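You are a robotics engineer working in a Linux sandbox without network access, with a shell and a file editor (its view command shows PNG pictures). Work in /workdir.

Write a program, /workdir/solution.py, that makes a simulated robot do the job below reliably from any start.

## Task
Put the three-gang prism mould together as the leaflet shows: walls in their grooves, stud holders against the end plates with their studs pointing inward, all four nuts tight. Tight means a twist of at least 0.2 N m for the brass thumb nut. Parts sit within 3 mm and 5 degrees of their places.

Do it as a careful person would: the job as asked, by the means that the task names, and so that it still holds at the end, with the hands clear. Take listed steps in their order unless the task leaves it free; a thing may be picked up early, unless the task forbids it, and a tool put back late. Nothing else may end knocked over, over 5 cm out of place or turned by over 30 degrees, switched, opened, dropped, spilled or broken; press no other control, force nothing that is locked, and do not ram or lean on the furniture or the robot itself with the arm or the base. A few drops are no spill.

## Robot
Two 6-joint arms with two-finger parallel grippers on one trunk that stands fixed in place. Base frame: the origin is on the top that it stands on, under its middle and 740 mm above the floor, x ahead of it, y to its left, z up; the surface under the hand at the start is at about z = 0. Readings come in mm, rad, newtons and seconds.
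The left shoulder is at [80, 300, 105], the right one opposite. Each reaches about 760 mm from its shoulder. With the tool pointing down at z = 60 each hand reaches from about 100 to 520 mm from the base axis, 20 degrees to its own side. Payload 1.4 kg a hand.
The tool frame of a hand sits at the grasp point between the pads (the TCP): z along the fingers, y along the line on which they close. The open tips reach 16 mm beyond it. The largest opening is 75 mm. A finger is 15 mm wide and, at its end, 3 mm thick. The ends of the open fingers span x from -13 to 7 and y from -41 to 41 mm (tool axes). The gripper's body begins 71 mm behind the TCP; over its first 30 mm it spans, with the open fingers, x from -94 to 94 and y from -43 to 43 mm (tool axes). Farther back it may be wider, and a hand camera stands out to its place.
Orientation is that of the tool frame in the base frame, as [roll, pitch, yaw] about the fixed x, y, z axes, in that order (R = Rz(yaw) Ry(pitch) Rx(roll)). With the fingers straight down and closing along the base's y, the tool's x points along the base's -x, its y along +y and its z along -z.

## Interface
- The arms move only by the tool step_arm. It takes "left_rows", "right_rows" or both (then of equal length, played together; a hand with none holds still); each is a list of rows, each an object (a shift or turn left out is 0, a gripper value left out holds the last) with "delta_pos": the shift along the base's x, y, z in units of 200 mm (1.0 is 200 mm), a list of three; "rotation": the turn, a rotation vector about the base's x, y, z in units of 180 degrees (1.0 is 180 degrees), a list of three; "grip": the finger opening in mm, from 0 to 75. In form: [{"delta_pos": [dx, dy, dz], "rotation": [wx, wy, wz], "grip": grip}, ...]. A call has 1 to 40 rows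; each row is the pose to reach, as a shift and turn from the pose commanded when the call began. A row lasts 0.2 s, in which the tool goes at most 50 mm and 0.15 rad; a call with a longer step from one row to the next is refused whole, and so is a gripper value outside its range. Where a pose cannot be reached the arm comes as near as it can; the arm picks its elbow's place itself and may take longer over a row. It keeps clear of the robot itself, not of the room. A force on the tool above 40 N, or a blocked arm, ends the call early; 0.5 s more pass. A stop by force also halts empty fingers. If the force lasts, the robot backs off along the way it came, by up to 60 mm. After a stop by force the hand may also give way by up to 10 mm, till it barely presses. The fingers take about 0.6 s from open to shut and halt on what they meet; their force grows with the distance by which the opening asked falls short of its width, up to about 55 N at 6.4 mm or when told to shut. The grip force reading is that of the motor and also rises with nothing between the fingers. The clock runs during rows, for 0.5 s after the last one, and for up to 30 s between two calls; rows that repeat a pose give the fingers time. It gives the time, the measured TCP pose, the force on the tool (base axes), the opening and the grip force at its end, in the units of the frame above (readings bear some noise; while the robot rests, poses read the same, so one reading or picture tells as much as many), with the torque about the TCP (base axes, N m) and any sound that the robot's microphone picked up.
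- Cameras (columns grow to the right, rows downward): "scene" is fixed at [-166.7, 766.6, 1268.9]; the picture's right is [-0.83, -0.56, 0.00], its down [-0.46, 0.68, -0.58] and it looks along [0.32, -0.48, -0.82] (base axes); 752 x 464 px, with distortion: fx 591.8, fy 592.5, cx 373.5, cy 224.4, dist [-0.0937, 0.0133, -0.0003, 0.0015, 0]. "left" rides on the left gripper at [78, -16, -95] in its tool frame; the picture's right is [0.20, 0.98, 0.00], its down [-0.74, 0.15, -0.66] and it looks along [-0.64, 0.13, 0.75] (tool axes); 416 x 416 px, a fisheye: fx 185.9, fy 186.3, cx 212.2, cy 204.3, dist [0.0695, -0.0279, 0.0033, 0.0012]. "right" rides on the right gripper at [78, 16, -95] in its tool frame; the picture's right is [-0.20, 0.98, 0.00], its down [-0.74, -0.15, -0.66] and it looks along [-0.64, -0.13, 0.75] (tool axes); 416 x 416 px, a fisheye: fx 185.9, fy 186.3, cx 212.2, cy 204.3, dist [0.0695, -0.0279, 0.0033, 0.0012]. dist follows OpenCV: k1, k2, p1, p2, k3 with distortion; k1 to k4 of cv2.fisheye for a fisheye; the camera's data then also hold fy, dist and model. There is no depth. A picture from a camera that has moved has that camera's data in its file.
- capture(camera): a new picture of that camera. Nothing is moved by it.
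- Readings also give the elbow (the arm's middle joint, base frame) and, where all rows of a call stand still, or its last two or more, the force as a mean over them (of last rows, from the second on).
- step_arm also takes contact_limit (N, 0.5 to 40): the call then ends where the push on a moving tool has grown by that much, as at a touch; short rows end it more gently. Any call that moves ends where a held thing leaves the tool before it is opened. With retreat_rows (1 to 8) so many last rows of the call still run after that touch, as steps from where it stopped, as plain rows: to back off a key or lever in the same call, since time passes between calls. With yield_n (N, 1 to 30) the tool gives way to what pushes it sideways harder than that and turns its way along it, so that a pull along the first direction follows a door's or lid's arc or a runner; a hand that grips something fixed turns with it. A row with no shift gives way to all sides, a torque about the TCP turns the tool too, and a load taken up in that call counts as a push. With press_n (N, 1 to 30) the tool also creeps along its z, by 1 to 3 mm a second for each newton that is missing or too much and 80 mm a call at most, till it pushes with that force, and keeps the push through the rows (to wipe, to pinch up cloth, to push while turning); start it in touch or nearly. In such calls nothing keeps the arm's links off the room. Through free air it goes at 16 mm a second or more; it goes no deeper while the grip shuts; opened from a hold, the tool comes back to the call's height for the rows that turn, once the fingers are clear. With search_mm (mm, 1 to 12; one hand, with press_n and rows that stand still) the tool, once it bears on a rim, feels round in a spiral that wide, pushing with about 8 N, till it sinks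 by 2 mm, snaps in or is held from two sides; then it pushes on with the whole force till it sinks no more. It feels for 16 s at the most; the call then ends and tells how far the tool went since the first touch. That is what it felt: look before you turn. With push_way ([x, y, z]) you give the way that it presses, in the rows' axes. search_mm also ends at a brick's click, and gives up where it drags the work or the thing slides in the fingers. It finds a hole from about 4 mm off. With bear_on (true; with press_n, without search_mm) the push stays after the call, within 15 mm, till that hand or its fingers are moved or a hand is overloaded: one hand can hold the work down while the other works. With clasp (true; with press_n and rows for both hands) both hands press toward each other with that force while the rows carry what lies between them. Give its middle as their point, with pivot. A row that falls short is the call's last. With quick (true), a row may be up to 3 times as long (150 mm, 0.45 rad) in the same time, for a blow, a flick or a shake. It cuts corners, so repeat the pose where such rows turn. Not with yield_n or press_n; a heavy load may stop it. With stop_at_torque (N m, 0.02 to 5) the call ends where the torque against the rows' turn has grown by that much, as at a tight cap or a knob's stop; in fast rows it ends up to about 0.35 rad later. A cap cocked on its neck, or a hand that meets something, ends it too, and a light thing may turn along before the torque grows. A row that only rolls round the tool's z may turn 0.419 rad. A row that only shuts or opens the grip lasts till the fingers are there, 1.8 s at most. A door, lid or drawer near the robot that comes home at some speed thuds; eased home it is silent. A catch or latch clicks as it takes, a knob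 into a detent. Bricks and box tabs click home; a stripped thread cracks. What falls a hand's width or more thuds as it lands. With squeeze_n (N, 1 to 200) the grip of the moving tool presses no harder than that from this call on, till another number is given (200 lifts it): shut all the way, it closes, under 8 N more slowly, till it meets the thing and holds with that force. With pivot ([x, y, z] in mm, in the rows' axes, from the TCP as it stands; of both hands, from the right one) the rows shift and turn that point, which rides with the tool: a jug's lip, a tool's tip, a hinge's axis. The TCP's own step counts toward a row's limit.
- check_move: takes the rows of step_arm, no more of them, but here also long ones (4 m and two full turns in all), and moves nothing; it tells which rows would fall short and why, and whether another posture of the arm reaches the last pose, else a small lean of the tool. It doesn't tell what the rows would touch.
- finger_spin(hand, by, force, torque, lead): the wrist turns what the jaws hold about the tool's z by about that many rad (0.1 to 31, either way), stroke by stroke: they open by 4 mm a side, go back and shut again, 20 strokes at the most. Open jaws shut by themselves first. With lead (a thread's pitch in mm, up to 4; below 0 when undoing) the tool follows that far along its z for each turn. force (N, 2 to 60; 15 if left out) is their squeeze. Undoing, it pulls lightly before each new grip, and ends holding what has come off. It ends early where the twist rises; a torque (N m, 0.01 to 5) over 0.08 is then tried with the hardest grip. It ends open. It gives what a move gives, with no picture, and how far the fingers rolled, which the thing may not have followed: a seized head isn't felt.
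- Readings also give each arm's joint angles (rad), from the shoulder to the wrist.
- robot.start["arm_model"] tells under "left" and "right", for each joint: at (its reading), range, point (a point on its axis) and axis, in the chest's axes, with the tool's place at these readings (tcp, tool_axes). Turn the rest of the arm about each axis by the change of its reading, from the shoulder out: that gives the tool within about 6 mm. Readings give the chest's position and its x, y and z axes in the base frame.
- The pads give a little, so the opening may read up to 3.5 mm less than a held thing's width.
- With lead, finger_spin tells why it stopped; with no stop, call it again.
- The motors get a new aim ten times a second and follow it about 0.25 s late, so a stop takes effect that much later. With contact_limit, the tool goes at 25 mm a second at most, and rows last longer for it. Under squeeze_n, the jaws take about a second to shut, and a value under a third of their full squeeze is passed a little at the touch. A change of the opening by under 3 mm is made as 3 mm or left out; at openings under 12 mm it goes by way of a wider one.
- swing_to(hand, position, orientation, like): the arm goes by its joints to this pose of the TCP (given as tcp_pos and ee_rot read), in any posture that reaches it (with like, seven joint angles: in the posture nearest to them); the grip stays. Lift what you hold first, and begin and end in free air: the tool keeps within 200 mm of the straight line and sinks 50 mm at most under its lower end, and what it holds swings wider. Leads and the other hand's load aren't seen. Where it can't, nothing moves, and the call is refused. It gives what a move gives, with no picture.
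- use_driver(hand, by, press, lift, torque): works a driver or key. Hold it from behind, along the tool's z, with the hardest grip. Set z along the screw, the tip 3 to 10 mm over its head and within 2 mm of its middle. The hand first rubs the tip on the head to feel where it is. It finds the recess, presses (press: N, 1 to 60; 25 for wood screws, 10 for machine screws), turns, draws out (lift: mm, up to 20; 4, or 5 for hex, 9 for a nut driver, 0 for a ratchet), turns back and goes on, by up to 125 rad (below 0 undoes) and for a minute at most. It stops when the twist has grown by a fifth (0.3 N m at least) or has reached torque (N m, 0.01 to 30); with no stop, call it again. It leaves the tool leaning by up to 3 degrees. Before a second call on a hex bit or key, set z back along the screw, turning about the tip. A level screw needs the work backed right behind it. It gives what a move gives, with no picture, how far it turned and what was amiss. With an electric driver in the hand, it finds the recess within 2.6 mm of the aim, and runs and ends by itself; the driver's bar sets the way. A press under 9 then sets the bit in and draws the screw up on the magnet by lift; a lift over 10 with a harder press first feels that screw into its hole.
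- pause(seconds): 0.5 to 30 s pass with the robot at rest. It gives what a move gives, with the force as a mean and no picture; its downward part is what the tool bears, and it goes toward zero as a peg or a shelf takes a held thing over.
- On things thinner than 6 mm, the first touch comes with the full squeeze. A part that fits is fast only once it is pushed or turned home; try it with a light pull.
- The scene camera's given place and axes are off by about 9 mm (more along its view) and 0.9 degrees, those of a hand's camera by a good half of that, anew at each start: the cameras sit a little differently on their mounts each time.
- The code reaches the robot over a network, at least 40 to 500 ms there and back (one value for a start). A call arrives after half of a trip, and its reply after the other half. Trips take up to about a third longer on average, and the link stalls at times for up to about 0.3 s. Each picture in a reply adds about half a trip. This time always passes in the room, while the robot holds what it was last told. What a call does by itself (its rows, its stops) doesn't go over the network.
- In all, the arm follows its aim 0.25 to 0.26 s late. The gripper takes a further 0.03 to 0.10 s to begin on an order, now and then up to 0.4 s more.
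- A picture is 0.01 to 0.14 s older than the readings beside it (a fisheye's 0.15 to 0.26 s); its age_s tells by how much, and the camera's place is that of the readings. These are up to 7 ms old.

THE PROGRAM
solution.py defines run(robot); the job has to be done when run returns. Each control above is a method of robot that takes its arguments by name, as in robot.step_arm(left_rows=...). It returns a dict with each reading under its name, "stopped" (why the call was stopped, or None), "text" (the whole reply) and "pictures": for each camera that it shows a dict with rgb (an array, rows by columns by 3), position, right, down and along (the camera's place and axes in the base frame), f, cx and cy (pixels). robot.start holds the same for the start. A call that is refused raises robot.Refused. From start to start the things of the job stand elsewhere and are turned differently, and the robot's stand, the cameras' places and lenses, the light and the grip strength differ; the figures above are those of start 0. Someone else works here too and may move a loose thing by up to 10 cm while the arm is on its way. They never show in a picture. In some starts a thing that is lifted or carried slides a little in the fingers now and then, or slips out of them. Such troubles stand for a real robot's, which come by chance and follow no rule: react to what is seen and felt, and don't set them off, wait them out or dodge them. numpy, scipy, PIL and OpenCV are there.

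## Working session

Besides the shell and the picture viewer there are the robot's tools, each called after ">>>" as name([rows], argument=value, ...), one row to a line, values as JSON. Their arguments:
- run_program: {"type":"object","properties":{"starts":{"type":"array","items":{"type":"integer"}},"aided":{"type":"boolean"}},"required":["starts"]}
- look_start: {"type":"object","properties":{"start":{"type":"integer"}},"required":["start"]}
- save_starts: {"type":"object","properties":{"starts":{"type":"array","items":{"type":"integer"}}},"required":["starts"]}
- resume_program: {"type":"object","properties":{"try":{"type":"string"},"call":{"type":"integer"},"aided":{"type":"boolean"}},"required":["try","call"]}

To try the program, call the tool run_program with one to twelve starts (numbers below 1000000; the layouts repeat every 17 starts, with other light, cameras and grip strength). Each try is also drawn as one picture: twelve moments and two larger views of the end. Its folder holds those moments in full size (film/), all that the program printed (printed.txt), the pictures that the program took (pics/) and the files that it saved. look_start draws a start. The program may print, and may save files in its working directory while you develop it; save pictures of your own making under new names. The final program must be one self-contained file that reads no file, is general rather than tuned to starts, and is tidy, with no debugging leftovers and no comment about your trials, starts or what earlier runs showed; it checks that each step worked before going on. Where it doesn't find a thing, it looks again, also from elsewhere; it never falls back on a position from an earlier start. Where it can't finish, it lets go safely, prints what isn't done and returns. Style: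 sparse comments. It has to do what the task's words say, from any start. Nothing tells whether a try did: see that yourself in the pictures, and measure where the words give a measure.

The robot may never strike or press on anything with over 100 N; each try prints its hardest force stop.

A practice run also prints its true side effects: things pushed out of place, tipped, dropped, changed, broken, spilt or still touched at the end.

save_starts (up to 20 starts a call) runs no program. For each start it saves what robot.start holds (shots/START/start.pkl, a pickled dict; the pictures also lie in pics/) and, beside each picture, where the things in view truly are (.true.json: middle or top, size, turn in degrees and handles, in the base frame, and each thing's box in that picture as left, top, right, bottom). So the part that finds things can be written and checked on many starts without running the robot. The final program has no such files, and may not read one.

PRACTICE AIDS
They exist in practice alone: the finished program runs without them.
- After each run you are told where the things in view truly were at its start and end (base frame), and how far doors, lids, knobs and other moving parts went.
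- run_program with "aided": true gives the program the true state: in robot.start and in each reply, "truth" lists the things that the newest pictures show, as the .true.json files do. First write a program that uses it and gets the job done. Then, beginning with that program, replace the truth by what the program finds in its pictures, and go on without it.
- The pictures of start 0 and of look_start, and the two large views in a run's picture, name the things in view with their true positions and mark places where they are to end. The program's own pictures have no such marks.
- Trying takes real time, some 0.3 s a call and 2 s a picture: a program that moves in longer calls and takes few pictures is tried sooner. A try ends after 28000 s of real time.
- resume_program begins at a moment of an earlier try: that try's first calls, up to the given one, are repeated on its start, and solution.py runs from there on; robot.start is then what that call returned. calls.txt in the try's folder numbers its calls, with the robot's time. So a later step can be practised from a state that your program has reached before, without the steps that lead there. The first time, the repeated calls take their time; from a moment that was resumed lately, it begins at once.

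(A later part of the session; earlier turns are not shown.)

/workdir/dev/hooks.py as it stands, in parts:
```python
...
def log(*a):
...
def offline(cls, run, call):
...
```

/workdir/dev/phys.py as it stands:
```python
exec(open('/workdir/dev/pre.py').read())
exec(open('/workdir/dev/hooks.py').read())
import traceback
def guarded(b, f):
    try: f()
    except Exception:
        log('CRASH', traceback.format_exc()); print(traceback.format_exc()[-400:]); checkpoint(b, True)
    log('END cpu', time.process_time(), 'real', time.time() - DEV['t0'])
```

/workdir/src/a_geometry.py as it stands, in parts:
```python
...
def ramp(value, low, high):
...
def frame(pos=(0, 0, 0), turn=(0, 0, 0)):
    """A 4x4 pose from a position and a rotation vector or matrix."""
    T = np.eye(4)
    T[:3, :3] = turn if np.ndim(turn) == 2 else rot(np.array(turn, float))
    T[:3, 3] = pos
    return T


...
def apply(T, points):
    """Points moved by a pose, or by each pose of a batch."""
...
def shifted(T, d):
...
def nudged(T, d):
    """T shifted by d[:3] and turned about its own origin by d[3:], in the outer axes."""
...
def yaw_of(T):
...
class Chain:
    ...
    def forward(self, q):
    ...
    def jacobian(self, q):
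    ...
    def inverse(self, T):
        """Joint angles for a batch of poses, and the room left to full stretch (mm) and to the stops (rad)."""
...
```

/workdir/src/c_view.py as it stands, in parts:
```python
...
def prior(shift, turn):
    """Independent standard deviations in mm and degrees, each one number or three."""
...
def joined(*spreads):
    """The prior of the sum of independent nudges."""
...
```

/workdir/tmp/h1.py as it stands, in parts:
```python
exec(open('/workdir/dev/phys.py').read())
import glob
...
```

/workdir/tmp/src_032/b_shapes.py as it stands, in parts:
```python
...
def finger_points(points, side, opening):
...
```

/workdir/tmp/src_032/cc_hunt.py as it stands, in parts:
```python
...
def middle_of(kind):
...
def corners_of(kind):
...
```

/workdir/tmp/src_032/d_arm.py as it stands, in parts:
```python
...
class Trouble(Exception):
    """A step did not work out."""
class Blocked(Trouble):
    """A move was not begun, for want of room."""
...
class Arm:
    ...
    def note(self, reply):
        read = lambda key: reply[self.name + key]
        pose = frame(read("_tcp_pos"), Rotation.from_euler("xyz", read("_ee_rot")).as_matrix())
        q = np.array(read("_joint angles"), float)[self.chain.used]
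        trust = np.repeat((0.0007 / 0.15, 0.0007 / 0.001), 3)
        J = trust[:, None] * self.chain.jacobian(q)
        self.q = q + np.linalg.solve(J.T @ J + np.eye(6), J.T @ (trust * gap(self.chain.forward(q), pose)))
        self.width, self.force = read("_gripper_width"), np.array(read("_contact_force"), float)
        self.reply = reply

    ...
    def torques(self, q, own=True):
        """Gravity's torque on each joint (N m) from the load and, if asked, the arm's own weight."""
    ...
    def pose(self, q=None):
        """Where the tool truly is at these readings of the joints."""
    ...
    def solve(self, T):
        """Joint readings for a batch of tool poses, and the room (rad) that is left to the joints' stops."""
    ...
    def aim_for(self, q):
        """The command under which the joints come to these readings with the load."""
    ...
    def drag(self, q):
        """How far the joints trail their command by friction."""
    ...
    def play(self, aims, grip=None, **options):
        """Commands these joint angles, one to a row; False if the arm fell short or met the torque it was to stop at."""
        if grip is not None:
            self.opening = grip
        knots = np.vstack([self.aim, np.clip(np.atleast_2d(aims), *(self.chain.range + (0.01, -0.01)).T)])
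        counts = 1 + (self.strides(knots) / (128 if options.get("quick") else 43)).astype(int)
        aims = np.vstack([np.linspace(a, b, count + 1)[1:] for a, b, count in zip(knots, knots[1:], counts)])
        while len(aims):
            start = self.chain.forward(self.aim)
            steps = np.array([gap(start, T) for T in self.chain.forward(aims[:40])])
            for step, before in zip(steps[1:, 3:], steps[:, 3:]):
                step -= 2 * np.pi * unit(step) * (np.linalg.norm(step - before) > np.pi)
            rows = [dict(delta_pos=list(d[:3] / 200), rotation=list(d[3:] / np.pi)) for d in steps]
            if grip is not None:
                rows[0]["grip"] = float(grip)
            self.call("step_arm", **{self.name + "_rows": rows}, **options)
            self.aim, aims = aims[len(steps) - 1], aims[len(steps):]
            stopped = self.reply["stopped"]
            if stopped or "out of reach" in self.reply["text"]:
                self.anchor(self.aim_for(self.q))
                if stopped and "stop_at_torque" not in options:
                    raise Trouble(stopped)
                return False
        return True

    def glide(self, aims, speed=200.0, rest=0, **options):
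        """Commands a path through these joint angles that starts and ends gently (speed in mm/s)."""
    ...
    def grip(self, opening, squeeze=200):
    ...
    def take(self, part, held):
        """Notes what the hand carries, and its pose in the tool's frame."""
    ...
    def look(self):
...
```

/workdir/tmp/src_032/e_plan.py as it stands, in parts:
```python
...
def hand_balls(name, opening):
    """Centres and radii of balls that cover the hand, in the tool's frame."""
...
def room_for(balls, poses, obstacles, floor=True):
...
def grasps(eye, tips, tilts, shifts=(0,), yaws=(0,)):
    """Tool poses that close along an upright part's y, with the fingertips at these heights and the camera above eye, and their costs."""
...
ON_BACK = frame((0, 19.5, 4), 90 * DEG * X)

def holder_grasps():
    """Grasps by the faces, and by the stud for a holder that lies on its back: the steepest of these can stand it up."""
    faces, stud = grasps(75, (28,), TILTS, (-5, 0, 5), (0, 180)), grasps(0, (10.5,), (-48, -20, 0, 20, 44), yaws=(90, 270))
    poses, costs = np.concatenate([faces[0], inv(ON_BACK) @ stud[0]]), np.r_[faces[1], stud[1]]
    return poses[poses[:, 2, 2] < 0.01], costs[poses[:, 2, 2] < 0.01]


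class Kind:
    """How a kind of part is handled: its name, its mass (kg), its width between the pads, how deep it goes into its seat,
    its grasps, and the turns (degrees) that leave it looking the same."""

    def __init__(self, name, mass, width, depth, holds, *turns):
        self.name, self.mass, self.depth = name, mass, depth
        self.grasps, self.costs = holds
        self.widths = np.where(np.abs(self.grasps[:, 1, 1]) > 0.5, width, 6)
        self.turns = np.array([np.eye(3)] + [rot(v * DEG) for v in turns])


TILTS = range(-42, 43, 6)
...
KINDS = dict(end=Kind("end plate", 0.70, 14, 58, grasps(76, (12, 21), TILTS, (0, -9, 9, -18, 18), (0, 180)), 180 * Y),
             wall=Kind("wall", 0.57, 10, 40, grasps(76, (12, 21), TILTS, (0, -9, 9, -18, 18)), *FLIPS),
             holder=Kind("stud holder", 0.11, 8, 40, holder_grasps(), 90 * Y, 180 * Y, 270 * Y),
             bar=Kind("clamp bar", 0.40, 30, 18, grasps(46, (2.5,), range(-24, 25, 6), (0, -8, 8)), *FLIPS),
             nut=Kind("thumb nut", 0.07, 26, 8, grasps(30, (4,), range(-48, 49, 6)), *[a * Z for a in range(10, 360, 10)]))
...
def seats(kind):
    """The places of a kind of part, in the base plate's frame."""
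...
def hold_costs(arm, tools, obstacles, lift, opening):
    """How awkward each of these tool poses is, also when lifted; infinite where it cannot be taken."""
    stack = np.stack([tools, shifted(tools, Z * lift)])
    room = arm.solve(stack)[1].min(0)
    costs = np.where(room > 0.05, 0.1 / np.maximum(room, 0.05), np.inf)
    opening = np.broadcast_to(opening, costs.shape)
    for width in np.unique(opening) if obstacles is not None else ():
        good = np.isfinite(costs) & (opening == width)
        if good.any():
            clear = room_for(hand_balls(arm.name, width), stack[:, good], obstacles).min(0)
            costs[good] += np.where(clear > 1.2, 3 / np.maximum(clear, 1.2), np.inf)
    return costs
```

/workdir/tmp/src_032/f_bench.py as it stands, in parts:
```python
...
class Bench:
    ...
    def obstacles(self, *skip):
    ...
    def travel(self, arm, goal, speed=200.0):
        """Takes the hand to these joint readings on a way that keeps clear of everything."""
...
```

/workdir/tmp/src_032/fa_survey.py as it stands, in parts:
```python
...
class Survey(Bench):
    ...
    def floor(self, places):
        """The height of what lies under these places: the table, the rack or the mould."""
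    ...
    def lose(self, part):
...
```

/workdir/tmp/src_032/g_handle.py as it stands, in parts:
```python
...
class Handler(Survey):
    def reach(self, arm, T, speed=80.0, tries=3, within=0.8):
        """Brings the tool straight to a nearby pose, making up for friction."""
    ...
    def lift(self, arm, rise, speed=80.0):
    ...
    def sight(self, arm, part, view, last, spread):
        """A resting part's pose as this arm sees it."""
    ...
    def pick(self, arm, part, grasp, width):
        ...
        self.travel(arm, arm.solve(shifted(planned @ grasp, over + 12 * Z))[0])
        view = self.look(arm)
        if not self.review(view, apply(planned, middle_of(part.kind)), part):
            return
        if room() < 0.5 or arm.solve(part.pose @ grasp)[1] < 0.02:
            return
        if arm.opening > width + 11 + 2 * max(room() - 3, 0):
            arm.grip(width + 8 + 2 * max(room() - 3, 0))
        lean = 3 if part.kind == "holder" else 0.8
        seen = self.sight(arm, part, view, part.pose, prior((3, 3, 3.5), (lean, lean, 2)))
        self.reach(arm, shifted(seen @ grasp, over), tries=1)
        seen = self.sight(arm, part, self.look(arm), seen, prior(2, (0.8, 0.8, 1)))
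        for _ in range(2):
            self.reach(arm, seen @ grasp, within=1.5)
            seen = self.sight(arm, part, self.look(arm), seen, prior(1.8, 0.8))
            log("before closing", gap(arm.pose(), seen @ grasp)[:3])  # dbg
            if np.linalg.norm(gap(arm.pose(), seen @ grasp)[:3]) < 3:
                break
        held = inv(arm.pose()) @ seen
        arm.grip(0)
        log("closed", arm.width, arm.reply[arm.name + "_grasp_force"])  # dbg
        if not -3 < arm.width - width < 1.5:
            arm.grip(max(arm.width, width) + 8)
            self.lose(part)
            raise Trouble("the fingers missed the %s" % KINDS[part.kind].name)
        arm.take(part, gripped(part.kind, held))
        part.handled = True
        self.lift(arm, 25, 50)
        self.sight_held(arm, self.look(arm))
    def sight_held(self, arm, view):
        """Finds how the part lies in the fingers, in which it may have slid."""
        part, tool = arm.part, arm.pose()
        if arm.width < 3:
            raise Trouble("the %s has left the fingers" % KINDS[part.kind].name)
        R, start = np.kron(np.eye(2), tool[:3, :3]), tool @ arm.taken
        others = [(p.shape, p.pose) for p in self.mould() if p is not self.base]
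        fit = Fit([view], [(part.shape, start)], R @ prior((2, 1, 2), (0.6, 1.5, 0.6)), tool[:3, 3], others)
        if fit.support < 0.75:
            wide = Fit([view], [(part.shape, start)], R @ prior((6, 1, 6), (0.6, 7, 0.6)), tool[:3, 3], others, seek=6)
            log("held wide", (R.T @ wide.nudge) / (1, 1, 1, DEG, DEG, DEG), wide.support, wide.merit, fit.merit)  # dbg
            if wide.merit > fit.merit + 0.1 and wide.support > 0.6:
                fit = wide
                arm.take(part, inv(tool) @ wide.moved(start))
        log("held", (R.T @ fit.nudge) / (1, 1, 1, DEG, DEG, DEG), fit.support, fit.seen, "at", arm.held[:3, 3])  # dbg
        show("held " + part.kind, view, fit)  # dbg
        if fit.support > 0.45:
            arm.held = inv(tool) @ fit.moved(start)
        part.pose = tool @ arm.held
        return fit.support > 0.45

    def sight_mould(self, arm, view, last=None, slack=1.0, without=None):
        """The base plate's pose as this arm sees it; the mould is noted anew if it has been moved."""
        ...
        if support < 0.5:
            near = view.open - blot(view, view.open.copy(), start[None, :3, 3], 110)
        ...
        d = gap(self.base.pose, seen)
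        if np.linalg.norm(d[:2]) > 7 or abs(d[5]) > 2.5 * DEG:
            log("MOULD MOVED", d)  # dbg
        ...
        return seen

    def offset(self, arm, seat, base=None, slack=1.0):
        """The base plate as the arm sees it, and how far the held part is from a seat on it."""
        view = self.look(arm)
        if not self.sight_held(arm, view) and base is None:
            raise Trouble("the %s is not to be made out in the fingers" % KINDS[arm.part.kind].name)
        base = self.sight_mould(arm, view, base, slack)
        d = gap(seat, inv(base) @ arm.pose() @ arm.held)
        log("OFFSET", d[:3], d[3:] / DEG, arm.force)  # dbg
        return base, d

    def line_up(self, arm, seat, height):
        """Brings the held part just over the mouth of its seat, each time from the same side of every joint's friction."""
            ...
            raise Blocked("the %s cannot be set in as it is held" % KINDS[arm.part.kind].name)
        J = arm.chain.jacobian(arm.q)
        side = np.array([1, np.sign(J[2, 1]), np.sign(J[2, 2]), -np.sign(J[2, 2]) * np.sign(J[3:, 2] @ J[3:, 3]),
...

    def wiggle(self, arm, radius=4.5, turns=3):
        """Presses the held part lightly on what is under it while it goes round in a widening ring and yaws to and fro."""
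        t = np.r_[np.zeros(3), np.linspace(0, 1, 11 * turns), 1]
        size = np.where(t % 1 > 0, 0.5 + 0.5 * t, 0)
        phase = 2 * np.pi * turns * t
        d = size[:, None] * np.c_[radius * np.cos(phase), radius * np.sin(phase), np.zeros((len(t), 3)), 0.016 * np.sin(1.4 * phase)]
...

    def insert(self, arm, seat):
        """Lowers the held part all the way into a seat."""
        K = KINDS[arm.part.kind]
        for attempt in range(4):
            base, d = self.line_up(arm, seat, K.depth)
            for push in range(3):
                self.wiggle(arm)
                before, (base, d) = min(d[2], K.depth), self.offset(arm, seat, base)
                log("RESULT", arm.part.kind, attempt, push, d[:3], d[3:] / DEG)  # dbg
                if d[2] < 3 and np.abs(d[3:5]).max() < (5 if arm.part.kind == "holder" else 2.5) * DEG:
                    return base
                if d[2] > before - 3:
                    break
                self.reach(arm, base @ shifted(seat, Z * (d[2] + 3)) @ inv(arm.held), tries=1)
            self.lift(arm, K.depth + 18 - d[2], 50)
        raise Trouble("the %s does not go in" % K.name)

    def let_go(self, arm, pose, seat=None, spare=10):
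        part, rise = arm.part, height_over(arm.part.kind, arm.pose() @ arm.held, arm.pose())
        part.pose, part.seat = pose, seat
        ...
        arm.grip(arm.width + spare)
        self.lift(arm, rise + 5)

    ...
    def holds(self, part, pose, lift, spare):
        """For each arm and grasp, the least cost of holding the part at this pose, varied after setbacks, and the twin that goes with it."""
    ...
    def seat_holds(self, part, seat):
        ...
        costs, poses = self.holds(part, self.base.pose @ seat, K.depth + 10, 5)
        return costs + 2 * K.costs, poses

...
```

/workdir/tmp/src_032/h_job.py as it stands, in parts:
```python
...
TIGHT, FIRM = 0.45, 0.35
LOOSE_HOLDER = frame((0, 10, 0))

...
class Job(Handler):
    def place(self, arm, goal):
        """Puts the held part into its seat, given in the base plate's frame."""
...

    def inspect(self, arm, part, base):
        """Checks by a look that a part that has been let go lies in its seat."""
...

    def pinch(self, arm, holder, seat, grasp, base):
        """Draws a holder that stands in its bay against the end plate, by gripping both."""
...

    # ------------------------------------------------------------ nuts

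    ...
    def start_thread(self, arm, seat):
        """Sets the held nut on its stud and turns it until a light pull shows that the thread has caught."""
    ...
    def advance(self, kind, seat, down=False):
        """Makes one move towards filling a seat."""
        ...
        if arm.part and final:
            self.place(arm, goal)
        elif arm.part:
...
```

View /workdir/tmp/a.png

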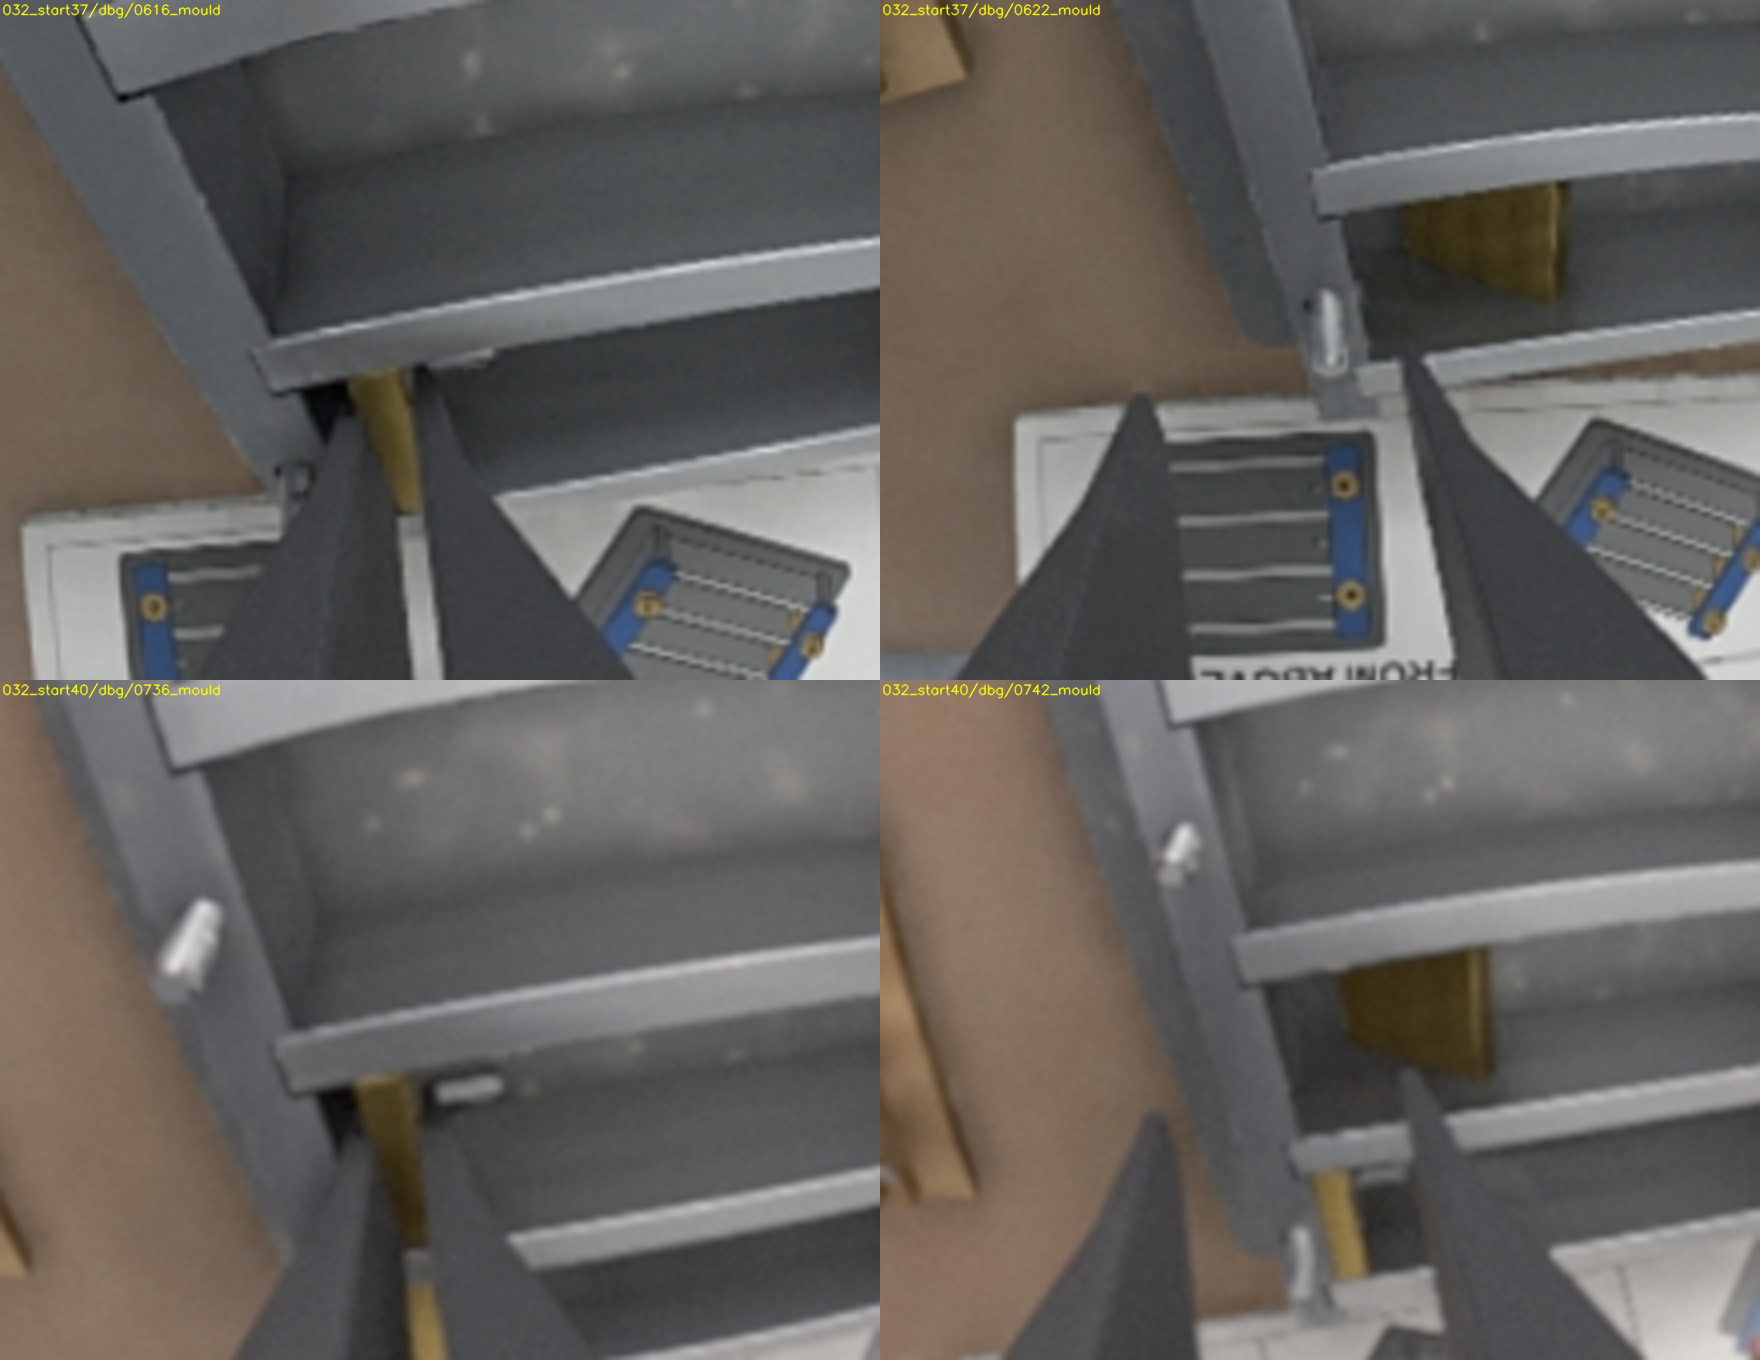

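```bash
cd /workdir; cat > tmp/ed.py <<'EOF'
def sub(path, old, new):
    path='/workdir/src/'+path if not path.startswith(('dev','/')) else path
    s=open(path).read()
    assert s.count(old)==1, (path, old, s.count(old))
    open(path,'w').write(s.replace(old,new))
def between(path, a, b, new):
    path='/workdir/src/'+path
    s=open(path).read(); i=s.index(a); j=s.index(b,i+1)
    open(path,'w').write(s[:i]+new+s[j:])
EOF
python3 - <<'EOF'
exec(open('tmp/ed.py').read())
between('e_plan.py','def holder_grasps():','class Kind:','''def holder_grasps():
    """Grasps by the faces, with the fingers midway between the walls of a bay, and by the stud for a holder that lies on its back."""
    faces, costs = grasps(75, (29,), TILTS, yaws=(0, 180))
    corners = finger_points(FINGER_OUTLINE, 1, 0)
    outline = apply(faces, np.linspace(corners[:-1], corners[1:], 30).reshape(-1, 3))
    across = np.ma.masked_where(outline[..., 2] > HEIGHT + 2.5, outline[..., 0])
    faces[:, 0, 3] -= (across.min(1) + across.max(1)) / 2
    narrow = np.array(across.max(1) - across.min(1) < 31)
    stud = grasps(0, (10.5,), (-48, -20, 0, 20, 44), yaws=(90, 270))
    poses, costs = np.concatenate([faces[narrow], inv(ON_BACK) @ stud[0]]), np.r_[costs[narrow], stud[1]]
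    return poses[poses[:, 2, 2] < 0.01], costs[poses[:, 2, 2] < 0.01]


''')
sub('e_plan.py','''    room = arm.solve(stack)[1].min(0)
    costs = np.where(room > 0.05, 0.1 / np.maximum(room, 0.05), np.inf)
''','''    q, room = arm.solve(stack)
    costs = np.where(room.min(0) > 0.05, 0.1 / np.maximum(room.min(0), 0.05), np.inf) + 4 * ramp(-arm.side * q[0, ..., 0], 1.1, 1.45)
''')
g='g_handle.py'
sub(g,'''        lean = 3 if part.kind == "holder" else 0.8
        seen = self.sight(arm, part, view, part.pose, prior((3, 3, 3.5), (lean, lean, 2)))
''','''        lean = np.r_[0, 0, 0, part.pose[:3, 0] * 3 * DEG * (part.kind == "holder")]
        seen = self.sight(arm, part, view, part.pose, joined(prior((3, 3, 3.5), (0.6, 0.6, 2)), lean[:, None]))
''')
sub(g,'prior(2, (0.8, 0.8, 1))','prior(2, (0.4, 0.4, 1))')
sub(g,'prior(1.8, 0.8))','prior(1.8, (0.4, 0.4, 0.8)))')
sub(g,'prior((2, 1, 2), (0.6, 1.5, 0.6))','prior((2, 1, 2), (0.6, 1, 0.6))')
sub(g,'np.linalg.norm(d[:2]) > 7 or abs(d[5]) > 2.5 * DEG','np.linalg.norm(d[:2]) > 11 or abs(d[5]) > 3.5 * DEG')
sub(g,'''        if not self.sight_held(arm, view) and base is None:
            raise Trouble("the %s is not to be made out in the fingers" % KINDS[arm.part.kind].name)
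        base =''','''        if not self.sight_held(arm, view) and base is None:
            raise Trouble("the %s is not to be made out in the fingers" % KINDS[arm.part.kind].name)
        if base is None:
            arm.take(arm.part, arm.held)
        base =''')
between(g,'    def line_up(','        J = arm.chain.jacobian(arm.q)','''    def come_over(self, arm, seat, start):
        """Carries the held part to a pose over its seat, and gives the base plate as the arm sees it there."""
        for _ in range(3):
            self.travel(arm, arm.solve(self.base.pose @ start @ inv(arm.held))[0], 150)
            base, d = self.offset(arm, start)
            if np.linalg.norm(d[:2]) < 12 and np.abs(d[3:]).max() < 4 * DEG:
                break
        tool = seat[None] @ inv(arm.held)
        if arm.solve(base @ tool)[1][0] < 0 or room_for(hand_balls(arm.name, arm.width), self.base.pose @ tool, self.obstacles(arm.part))[0] < -1.5:
            raise Blocked("the %s cannot be set in as it is held" % KINDS[arm.part.kind].name)
        return base

    def line_up(self, arm, seat, height):
        """Brings the held part just over the mouth of its seat, each time from the same side of every joint's friction."""
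        base = self.come_over(arm, seat, shifted(seat, Z * (height + 18)))
''')
sub(g,'''    def wiggle(self, arm, radius=4.5, turns=3):
        """Presses the held part lightly on what is under it while it goes round in a widening ring and yaws to and fro."""
        t = np.r_[np.zeros(3), np.linspace(0, 1, 11 * turns), 1]
        size = np.where(t % 1 > 0, 0.5 + 0.5 * t, 0)
''','''    def dip(self, arm, seat):
        """Dips the held holder edgewise into its bay and turns it square, which centres it between the walls."""
        stage = lambda angle, z: seat @ frame((0, 9 * abs(angle), z), Z * angle)
        angles = np.array([55, -55, 45, -45, 35, -35]) * DEG
        tools = np.array([self.base.pose @ stage(angle, 30) for angle in angles]) @ inv(arm.held)
        angle = angles[np.argmin(hold_costs(arm, tools, self.obstacles(arm.part), 30, arm.width) - 5 * np.abs(angles))]
        base = self.come_over(arm, seat, stage(angle, HEIGHT + 18))
        for _ in range(3):
            self.reach(arm, base @ stage(angle, HEIGHT + 5) @ inv(arm.held), tries=2)
            base, d = self.offset(arm, stage(angle, HEIGHT + 5), base, 0.5)
            if np.linalg.norm(d[:2]) < 2.5:
                break
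        self.reach(arm, base @ stage(angle, HEIGHT - 11) @ inv(arm.held), 40, tries=2)
        path = arm.solve(np.array([base @ stage(a, HEIGHT - 11) @ inv(arm.held) for a in np.linspace(angle, 0, 8)]))[0]
        arm.glide((arm.aim_for(path) + 0.9 * arm.drag(path) * np.sign(np.gradient(path, axis=0)))[1:], 100, rest=1)
        log("DIP", angle / DEG, gap(seat, inv(base) @ arm.pose() @ arm.held) / (1, 1, 1, DEG, DEG, DEG), arm.force)  # dbg
        return base, np.r_[0, 0, HEIGHT - 11, 0, 0, 0]

    def wiggle(self, arm, radius=4.5, turns=3, grow=1.0):
        """Presses the held part lightly on what is under it while it goes round in a ring that grows or shrinks, and yaws to and fro."""
        t = np.r_[np.zeros(3), np.linspace(0, 1, 11 * turns), 1]
        size = np.where(t % 1 > 0, 0.75 + grow * (t - 0.5) / 2, 0)
''')
between(g,'    def insert(','    def let_go(','''    def insert(self, arm, seat):
        """Lowers the held part all the way into a seat; gives the base plate as the arm sees it, and the part's offset."""
        K, holder = KINDS[arm.part.kind], arm.part.kind == "holder"
        for attempt in range(4):
            base, d = self.dip(arm, seat) if holder else self.line_up(arm, seat, K.depth)
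            for push in range(4):
                self.wiggle(arm, grow=-1.5 if holder else 1)
                before, (base, d) = min(d[2], K.depth), self.offset(arm, seat, base)
                log("RESULT", arm.part.kind, attempt, push, d[:3], d[3:] / DEG)  # dbg
                stalled = d[2] > before - 2
                if d[2] < (5.5 if stalled else 2.5) and np.abs(d[3:5]).max() < (5 if holder else 2.5) * DEG:
                    return base, d
                if stalled:
                    break
                self.reach(arm, base @ shifted(seat, Z * (d[2] + 2)) @ inv(arm.held), tries=1)
            self.lift(arm, K.depth + 18 - d[2], 50)
        raise Trouble("the %s does not go in" % K.name)

''')
sub(g,'''    def let_go(self, arm, pose, seat=None, spare=10):''','''    def let_go(self, arm, pose, seat=None, spare=10, clear=5):''')
sub(g,'self.lift(arm, rise + 5)','self.lift(arm, rise + clear)')
sub(g,'''        return costs + 2 * K.costs, poses''','''        return np.where(K.widths > 7, costs + 2 * K.costs, np.inf), poses''')
h='h_job.py'
sub(h,'LOOSE_HOLDER = frame((0, 10, 0))','LOOSE_HOLDER = frame((0, 13.5, 0))')
between(h,'    def place(','    def inspect(','''    def place(self, arm, goal, grasp):
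        """Puts the held part into its seat, given in the base plate's frame."""
        part = arm.part
        if part.kind == "nut":
            self.start_thread(arm, goal)
            return
        base, d = self.insert(arm, goal)
        if part.kind == "holder":
            base = self.stand(arm, goal, base, d)
            self.pinch(arm, part, goal @ inv(LOOSE_HOLDER), grasp, base)
        else:
            self.let_go(arm, self.base.pose @ goal, goal)
        self.inspect(arm, part, base)

''')
between(h,'    def pinch(','    # ------------------------------------------------------------ nuts','''    def stand(self, arm, goal, base, d):
        """Lets go of a holder in its bay, far enough from the end plate for the finger between them to touch neither."""
        for _ in range(2):
            if abs(d[0]) < 2.5:
                break
            self.reach(arm, base @ shifted(goal, Z * (d[2] + 1)) @ inv(arm.held), tries=2)
            base, d = self.offset(arm, goal, base, 0.5)
        log("STAND", d[:3], d[3:] / DEG, d[:3] @ goal[:3, 1])  # dbg
        self.let_go(arm, self.base.pose @ goal, spare=10 + np.clip(d[:3] @ goal[:3, 1], -3, 2), clear=20)
        return base

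    def pinch(self, arm, holder, seat, grasp, base):
        """Draws a holder that stands in its bay against the end plate, by gripping both."""
        tool = seat @ frame((0, -2, -2.5)) @ grasp
        for _ in range(2):
            self.reach(arm, shifted(base @ tool, 42 * Z), tries=1)
            arm.grip(56)
            base = self.sight_mould(arm, self.look(arm), base)
            self.reach(arm, base @ tool, within=1.5)
            arm.grip(0)
            log("PINCH", arm.width)  # dbg
            snug = 20 < arm.width < 22.8
            arm.grip(arm.width + 14 if snug else 56)
            self.lift(arm, 42)
            if snug:
                holder.pose, holder.seat = self.base.pose @ seat, seat
                return
        self.lose(holder)
        raise Trouble("a stud holder does not sit against its end plate")

''')
sub(h,'self.place(arm, goal)','self.place(arm, goal, KINDS[kind].grasps[g])')
EOF
python3 - <<'EOF'
exec(open('dev/phys.py').read())
K=KINDS['holder']
for T,c,w in zip(K.grasps,K.costs,K.widths): print(T[:3,3],T[:3,2],T[:3,0],round(c,2),w)
EOF
```

```text
[-4.84  0.   46.03] [ 0.59  0.   -0.81] [-0.81  0.   -0.59] 3.24 8
[-4.78  0.   46.4 ] [ 0.5   0.   -0.87] [-0.87  0.   -0.5 ] 2.25 8
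[-4.71  0.   46.59] [ 0.41  0.   -0.91] [-0.91  0.   -0.41] 1.44 8
[-4.74  0.   46.58] [ 0.31  0.   -0.95] [-0.95  0.   -0.31] 0.81 8
[-4.84  0.   46.37] [ 0.21  0.   -0.98] [-0.98  0.   -0.21] 0.36 8
[-5.1   0.   45.98] [ 0.1   0.   -0.99] [-0.99  0.   -0.1 ] 0.09 8
[-5.3  0.  45.4] [ 0.  0. -1.] [-1.  0.  0.] 0.0 8
[-5.35  0.   45.84] [-0.1   0.   -0.99] [-0.99  0.    0.1 ] 0.09 8
[-4.94  0.   46.1 ] [-0.21  0.   -0.98] [-0.98  0.    0.21] 0.36 8
[ 4.84 -0.   46.03] [-0.59  0.   -0.81] [ 0.81 -0.   -0.59] 3.24 8
[ 4.78 -0.   46.4 ] [-0.5   0.   -0.87] [ 0.87 -0.   -0.5 ] 2.25 8
[ 4.71 -0.   46.59] [-0.41  0.   -0.91] [ 0.91 -0.   -0.41] 1.44 8
[ 4.74 -0.   46.58] [-0.31  0.   -0.95] [ 0.95 -0.   -0.31] 0.81 8
[ 4.84 -0.   46.37] [-0.21  0.   -0.98] [ 0.98 -0.   -0.21] 0.36 8
[ 5.1  -0.   45.98] [-0.1   0.   -0.99] [ 0.99 -0.   -0.1 ] 0.09 8
[ 5.3  0.  45.4] [ 0.  0. -1.] [ 1. -0.  0.] 0.0 8
[ 5.35  0.   45.84] [ 0.1  -0.   -0.99] [ 0.99 -0.    0.1 ] 0.09 8
[ 4.94  0.   46.1 ] [ 0.21 -0.   -0.98] [ 0.98 -0.    0.21] 0.36 8
[-0.   22.23 23.96] [ 0.   -0.67 -0.74] [-0.   -0.74  0.67] 5.76 6
[-0.   24.1  21.55] [ 0.   -0.94 -0.34] [-0.   -0.34  0.94] 1.0 6
[ 0.  22.9 19.5] [ 0. -1. -0.] [-0. -0.  1.] 0.0 6
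[ 0.  22.9 19.5] [ 0. -1. -0.] [ 0.  0. -1.] 0.0 6
[-0.   23.66 21.55] [ 0.   -0.94 -0.34] [ 0.    0.34 -0.94] 1.0 6
[-0.   21.84 23.67] [ 0.   -0.72 -0.69] [ 0.    0.69 -0.72] 4.84 6
```

```bash
cd /workdir; python3 - <<'EOF'
exec(open('tmp/ed.py').read())
sub('g_handle.py','''        angle = angles[np.argmin(hold_costs(arm, tools, self.obstacles(arm.part), 30, arm.width) - 5 * np.abs(angles))]
''','''        costs = hold_costs(arm, tools, self.obstacles(arm.part), 30, arm.width) - 5 * np.abs(angles)
        if costs.min() == np.inf:
            raise Blocked("there is no room to turn a stud holder over its bay")
        angle = angles[np.argmin(costs)]
''')
EOF
cat > dev/mock.py <<'EOF'
# a kinematic stand-in for the robot, to catch slips in the code before a real try
exec(open('/workdir/dev/phys.py').read())
class Mock:
    Refused = type('Refused', (Exception,), {})
    def __init__(s, job): s.job = job; s.n = 0; s.rows = 0; s.q = {a.name: a.q.copy() for a in job.arms}; s.cmd = {a.name: a.chain.forward(a.aim) for a in job.arms}; s.w = {a.name: a.opening for a in job.arms}; s.stop = lambda a, g: g; s.trace = []
    def reply(s):
        o = dict(stopped=None, text=''); s.n += 1
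        for a in s.job.arms:
            T = a.chain.forward(s.q[a.name]); q = np.zeros(7); q[a.chain.used] = s.q[a.name]
            o.update({a.name + k: v for k, v in {'_tcp_pos': T[:3, 3], '_ee_rot': Rotation.from_matrix(T[:3, :3]).as_euler('xyz'), '_joint angles': q, '_gripper_width': s.w[a.name], '_contact_force': np.zeros(3), '_torque': np.zeros(3), '_grasp_force': 0}.items()})
        return o
    def go(s, a, T):
        s.cmd[a.name] = T; q = a.chain.inverse(T)[0]; q = q + a.torques(q, own=False) / STIFFNESS; d = a.drag(q)
        s.q[a.name] = np.clip(s.q[a.name], q - d, q + d); s.trace.append((a.name, a.pose(s.q[a.name]), s.w[a.name]))
    def step_arm(s, **kw):
        for a in s.job.arms:
            T0 = s.cmd[a.name]
            for r in kw.get(a.name + '_rows', []):
                s.rows += 1; s.go(a, nudged(T0, np.r_[np.array(r['delta_pos']) * 200, np.array(r['rotation']) * np.pi]))
                if 'grip' in r: s.w[a.name] = s.stop(a, r['grip'])
            if 'press_n' in kw and a.name + '_rows' in kw: s.go(a, shifted(s.cmd[a.name], -Z * s.sink(a)))
        return s.reply()
    def swing_to(s, hand, position, orientation, like):
        s.go([a for a in s.job.arms if a.name == hand][0], frame(position, Rotation.from_euler('xyz', orientation).as_matrix())); return s.reply()
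def mocked(run, call):
    b = offline(Job, run, call); m = Mock(b); b.robot = m
    for a in b.arms: a.robot = m; a.note(m.reply())
    globals()['checkpoint'] = lambda *a: 0; globals()['show'] = lambda *a, **k: 0
    b.look = lambda arm=None: None; b.review = lambda *a: True; b.sight = lambda arm, part, *a: part.pose; b.sight_mould = lambda *a, **k: b.base.pose
    def held(arm, view): arm.part.pose = arm.pose() @ arm.held; return True
    b.sight_held = held; b.inspect = lambda *a: None
    def stop(a, g):
        if g > 0: return g
        p = a.pose()[:3, 3]; near = min((x for x in b.parts if x.kind in KINDS), key=lambda x: np.linalg.norm(apply(x.pose, middle_of(x.kind)) - p))
        return 21.6 if a.opening == 0 and m.w[a.name] == 56 else KINDS[near.kind].widths[0]
    m.stop = stop
    def sink(a):
        T = a.pose() @ a.held; return apply(T, corners_of(a.part.kind))[:, 2].min() - (b.floor(T[None, :2, 3])[0] + dict(bar=40, nut=57).get(a.part.kind, 0))
    m.sink = sink
    return b, m
EOF
ls runs/032_start39/ckpt | tr '\n' ' '; python3 - <<'EOF' 2>&1 | cut -c1-170 | head -90
exec(open('dev/mock.py').read())
b,m=mocked('032_start39',311)
for seat in seats('holder')[:2]:
    b.advance('holder',seat); print(m.n,m.rows)
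EOF
```

```text
1042.pkl 1058.pkl 1075.pkl 108.pkl 132.pkl 159.pkl 184.pkl 210.pkl 266.pkl 282.pkl 311.pkl 353.pkl 397.pkl 440.pkl 491.pkl 545.pkl 577.pkl 584.pkl 623.pkl 649.pkl 679.pkl 744.pkl 773.pkl 84.pkl 850.pkl 881.pkl 946.pkl 978.pkl PLAN holder 6.07 right [ 302.65 -216.5     8.  ] [-0.21  0.   -0.98] [404.3   36.22  10.  ] True [ inf 6.07 6.46 6.78 6.73  inf]
route left 2 2.10
route right 2 6.63
  reach [-0.13 -0.02 -0.5  -0.02  0.07 -0.  ]
  reach [-0.17 -0.03 -0.49 -0.02  0.07 -0.  ]
before closing [-0.17 -0.03 -0.49]
closed 8 0
  reach [ 0.32  0.09  0.56  0.04 -0.12  0.  ]
route right 4 1.49
OFFSET [-0.04  0.05 -0.02] [0.01 0.01 0.  ] [0. 0. 0.]
  reach [ 0.13  0.11  0.31  0.07 -0.06 -0.  ]
OFFSET [-0.16  0.18 -0.32] [0.07 0.07 0.  ] [0. 0. 0.]
  reach [ 0.13  0.11  0.31  0.07 -0.06 -0.  ]
DIP 55.00 [-0.13 -0.04 29.28  0.01 -0.05  0.01] [0. 0. 0.]
OFFSET [ 0.26  2.63 -5.89] [ 0.58  0.77 -0.06] [0. 0. 0.]
RESULT holder 0 0 [ 0.26  2.63 -5.89] [ 0.58  0.77 -0.06]
STAND [ 0.26  2.63 -5.89] [ 0.58  0.77 -0.06] -0.26
  reach [-0.    0.01 -0.27 -0.03  0.03  0.  ]
  reach [-4.95 -4.29 -0.44 -1.05  1.15  0.01]
  reach [-0.32  0.37  0.25  0.09  0.02  0.01]
PINCH 21.60
  reach [ 0.01  0.01  0.51  0.04 -0.04 -0.  ]
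24 159
PLAN holder 4.60 right [ 291.2  -339.46    8.  ] [-0.21  0.   -0.98] [354.31  35.12  10.  ] True [ inf 4.6  4.95 5.13  inf]
route right 4 1.50
  reach [-0.12  0.07 -0.47  0.01  0.07 -0.  ]
  reach [-0.16  0.07 -0.46  0.01  0.07 -0.  ]
before closing [-0.16  0.07 -0.46]
closed 8 0
  reach [ 0.32 -0.07  0.54 -0.02 -0.12  0.  ]
route right 4 1.50
OFFSET [-0.16  0.15 -0.04] [0.03 0.04 0.  ] [0. 0. 0.]
  reach [ 0.08  0.09  0.26  0.07 -0.06 -0.  ]
OFFSET [-0.15  0.14 -0.26] [0.06 0.07 0.  ] [0. 0. 0.]
  reach [ 0.09  0.1   0.26  0.07 -0.06 -0.  ]
DIP 55.00 [-0.14 -0.01 29.23  0.01 -0.05  0.01] [0. 0. 0.]
OFFSET [ 1.04  1.21 -1.98] [ 0.24  0.51 -0.1 ] [0. 0. 0.]
RESULT holder 0 0 [ 1.04  1.21 -1.98] [ 0.24  0.51 -0.1 ]
STAND [ 1.04  1.21 -1.98] [ 0.24  0.51 -0.1 ] -1.04
  reach [ 0.03  0.04 -0.22 -0.03  0.03  0.  ]
  reach [-0.26  0.3  -0.23  0.    0.06  0.  ]
  reach [-0.3   0.25  0.13  0.06  0.01  0.  ]
PINCH 21.60
  reach [ 0.02  0.04 -0.24 -0.03  0.03  0.  ]
48 303
```

```bash
cd /workdir; python3 - <<'EOF' 2>&1 | cut -c1-200 | head -90
exec(open('dev/mock.py').read())
b,m=mocked('032_start39',311)
hs=[p for p in b.parts if p.kind=='holder']; seat=seats('holder')[0]@LOOSE_HOLDER
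there,goals=b.seat_holds(hs[0],seat); print(there[:,:18])
K=KINDS['holder']; arm=b.arms[1]
tools=b.base.pose@seat@K.grasps[:18]
print(arm.solve(tools)[1]); print(arm.solve(shifted(tools,50*Z))[1]); print(room_for(hand_balls('right',13),tools,b.obstacles()))
for p in hs: print(p.pose[:3,3],round(yaw_of(p.pose)/DEG), b.holds(p,p.pose,45,8)[0][1,:18])
print(b.base.pose[:3,3],yaw_of(b.base.pose)/DEG)
EOF
```

```text
[[  inf   inf   inf   inf   inf   inf   inf   inf   inf 11.17  8.08  5.99  4.67  3.72  3.8    inf   inf   inf]
 [  inf   inf   inf   inf   inf   inf   inf   inf   inf 10.24  7.94  6.19  4.79  4.42   inf   inf   inf   inf]]
[-0.48 -0.4  -0.32 -0.23 -0.3  -0.27 -0.24 -0.21 -0.19  0.91  0.77  0.63  0.49  0.34  0.15 -0.23 -0.31 -0.39]
[-0.56 -0.49 -0.41 -0.33 -0.25 -0.27 -0.24 -0.21 -0.19  0.72  0.58  0.43  0.27  0.06 -0.25 -0.33 -0.4  -0.48]
[-3.93  6.33  6.6   6.6   6.6   6.61  6.61  6.56  4.63  6.6   6.6   6.6   6.6   6.6   6.61  6.61  6.56  4.63]
[ 291.2  -339.46    8.  ] 176 [ inf  inf  inf  inf  inf  inf  inf  inf  inf 4.24 2.99 2.92 2.33 2.31 1.97 2.13 2.72 3.14]
[ 403.44 -348.89    0.  ] 73 [3.4  3.34 2.5  2.73 2.35 1.95 1.72 1.63 2.24  inf 4.01 2.52 2.56 2.04 2.17 2.36 2.15 2.04]
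[ 374.69 -221.8     8.  ] -4 [4.2  4.04 3.36 3.22 2.66 3.15 2.47 3.52 3.65  inf  inf  inf  inf  inf  inf  inf  inf  inf]
[ 302.65 -216.5     8.  ] 176 [ inf  inf  inf  inf  inf  inf  inf  inf  inf 3.71 2.63 2.19 2.24 1.65 2.07 1.46 2.53 2.31]
[ 370.64 -281.73    8.  ] -6 [2.33 2.27 1.85 1.78 1.65 1.73 1.13 1.27 2.39  inf  inf  inf  inf  inf  inf  inf  inf  inf]
[ 299.06 -277.16    8.  ] 176 [ inf  inf  inf  inf  inf  inf  inf  inf  inf 4.01 3.19 2.43 2.67 2.36 1.88 2.55 2.79 2.6 ]
[355.87 -35.36   0.  ] 91.26713979328947
```

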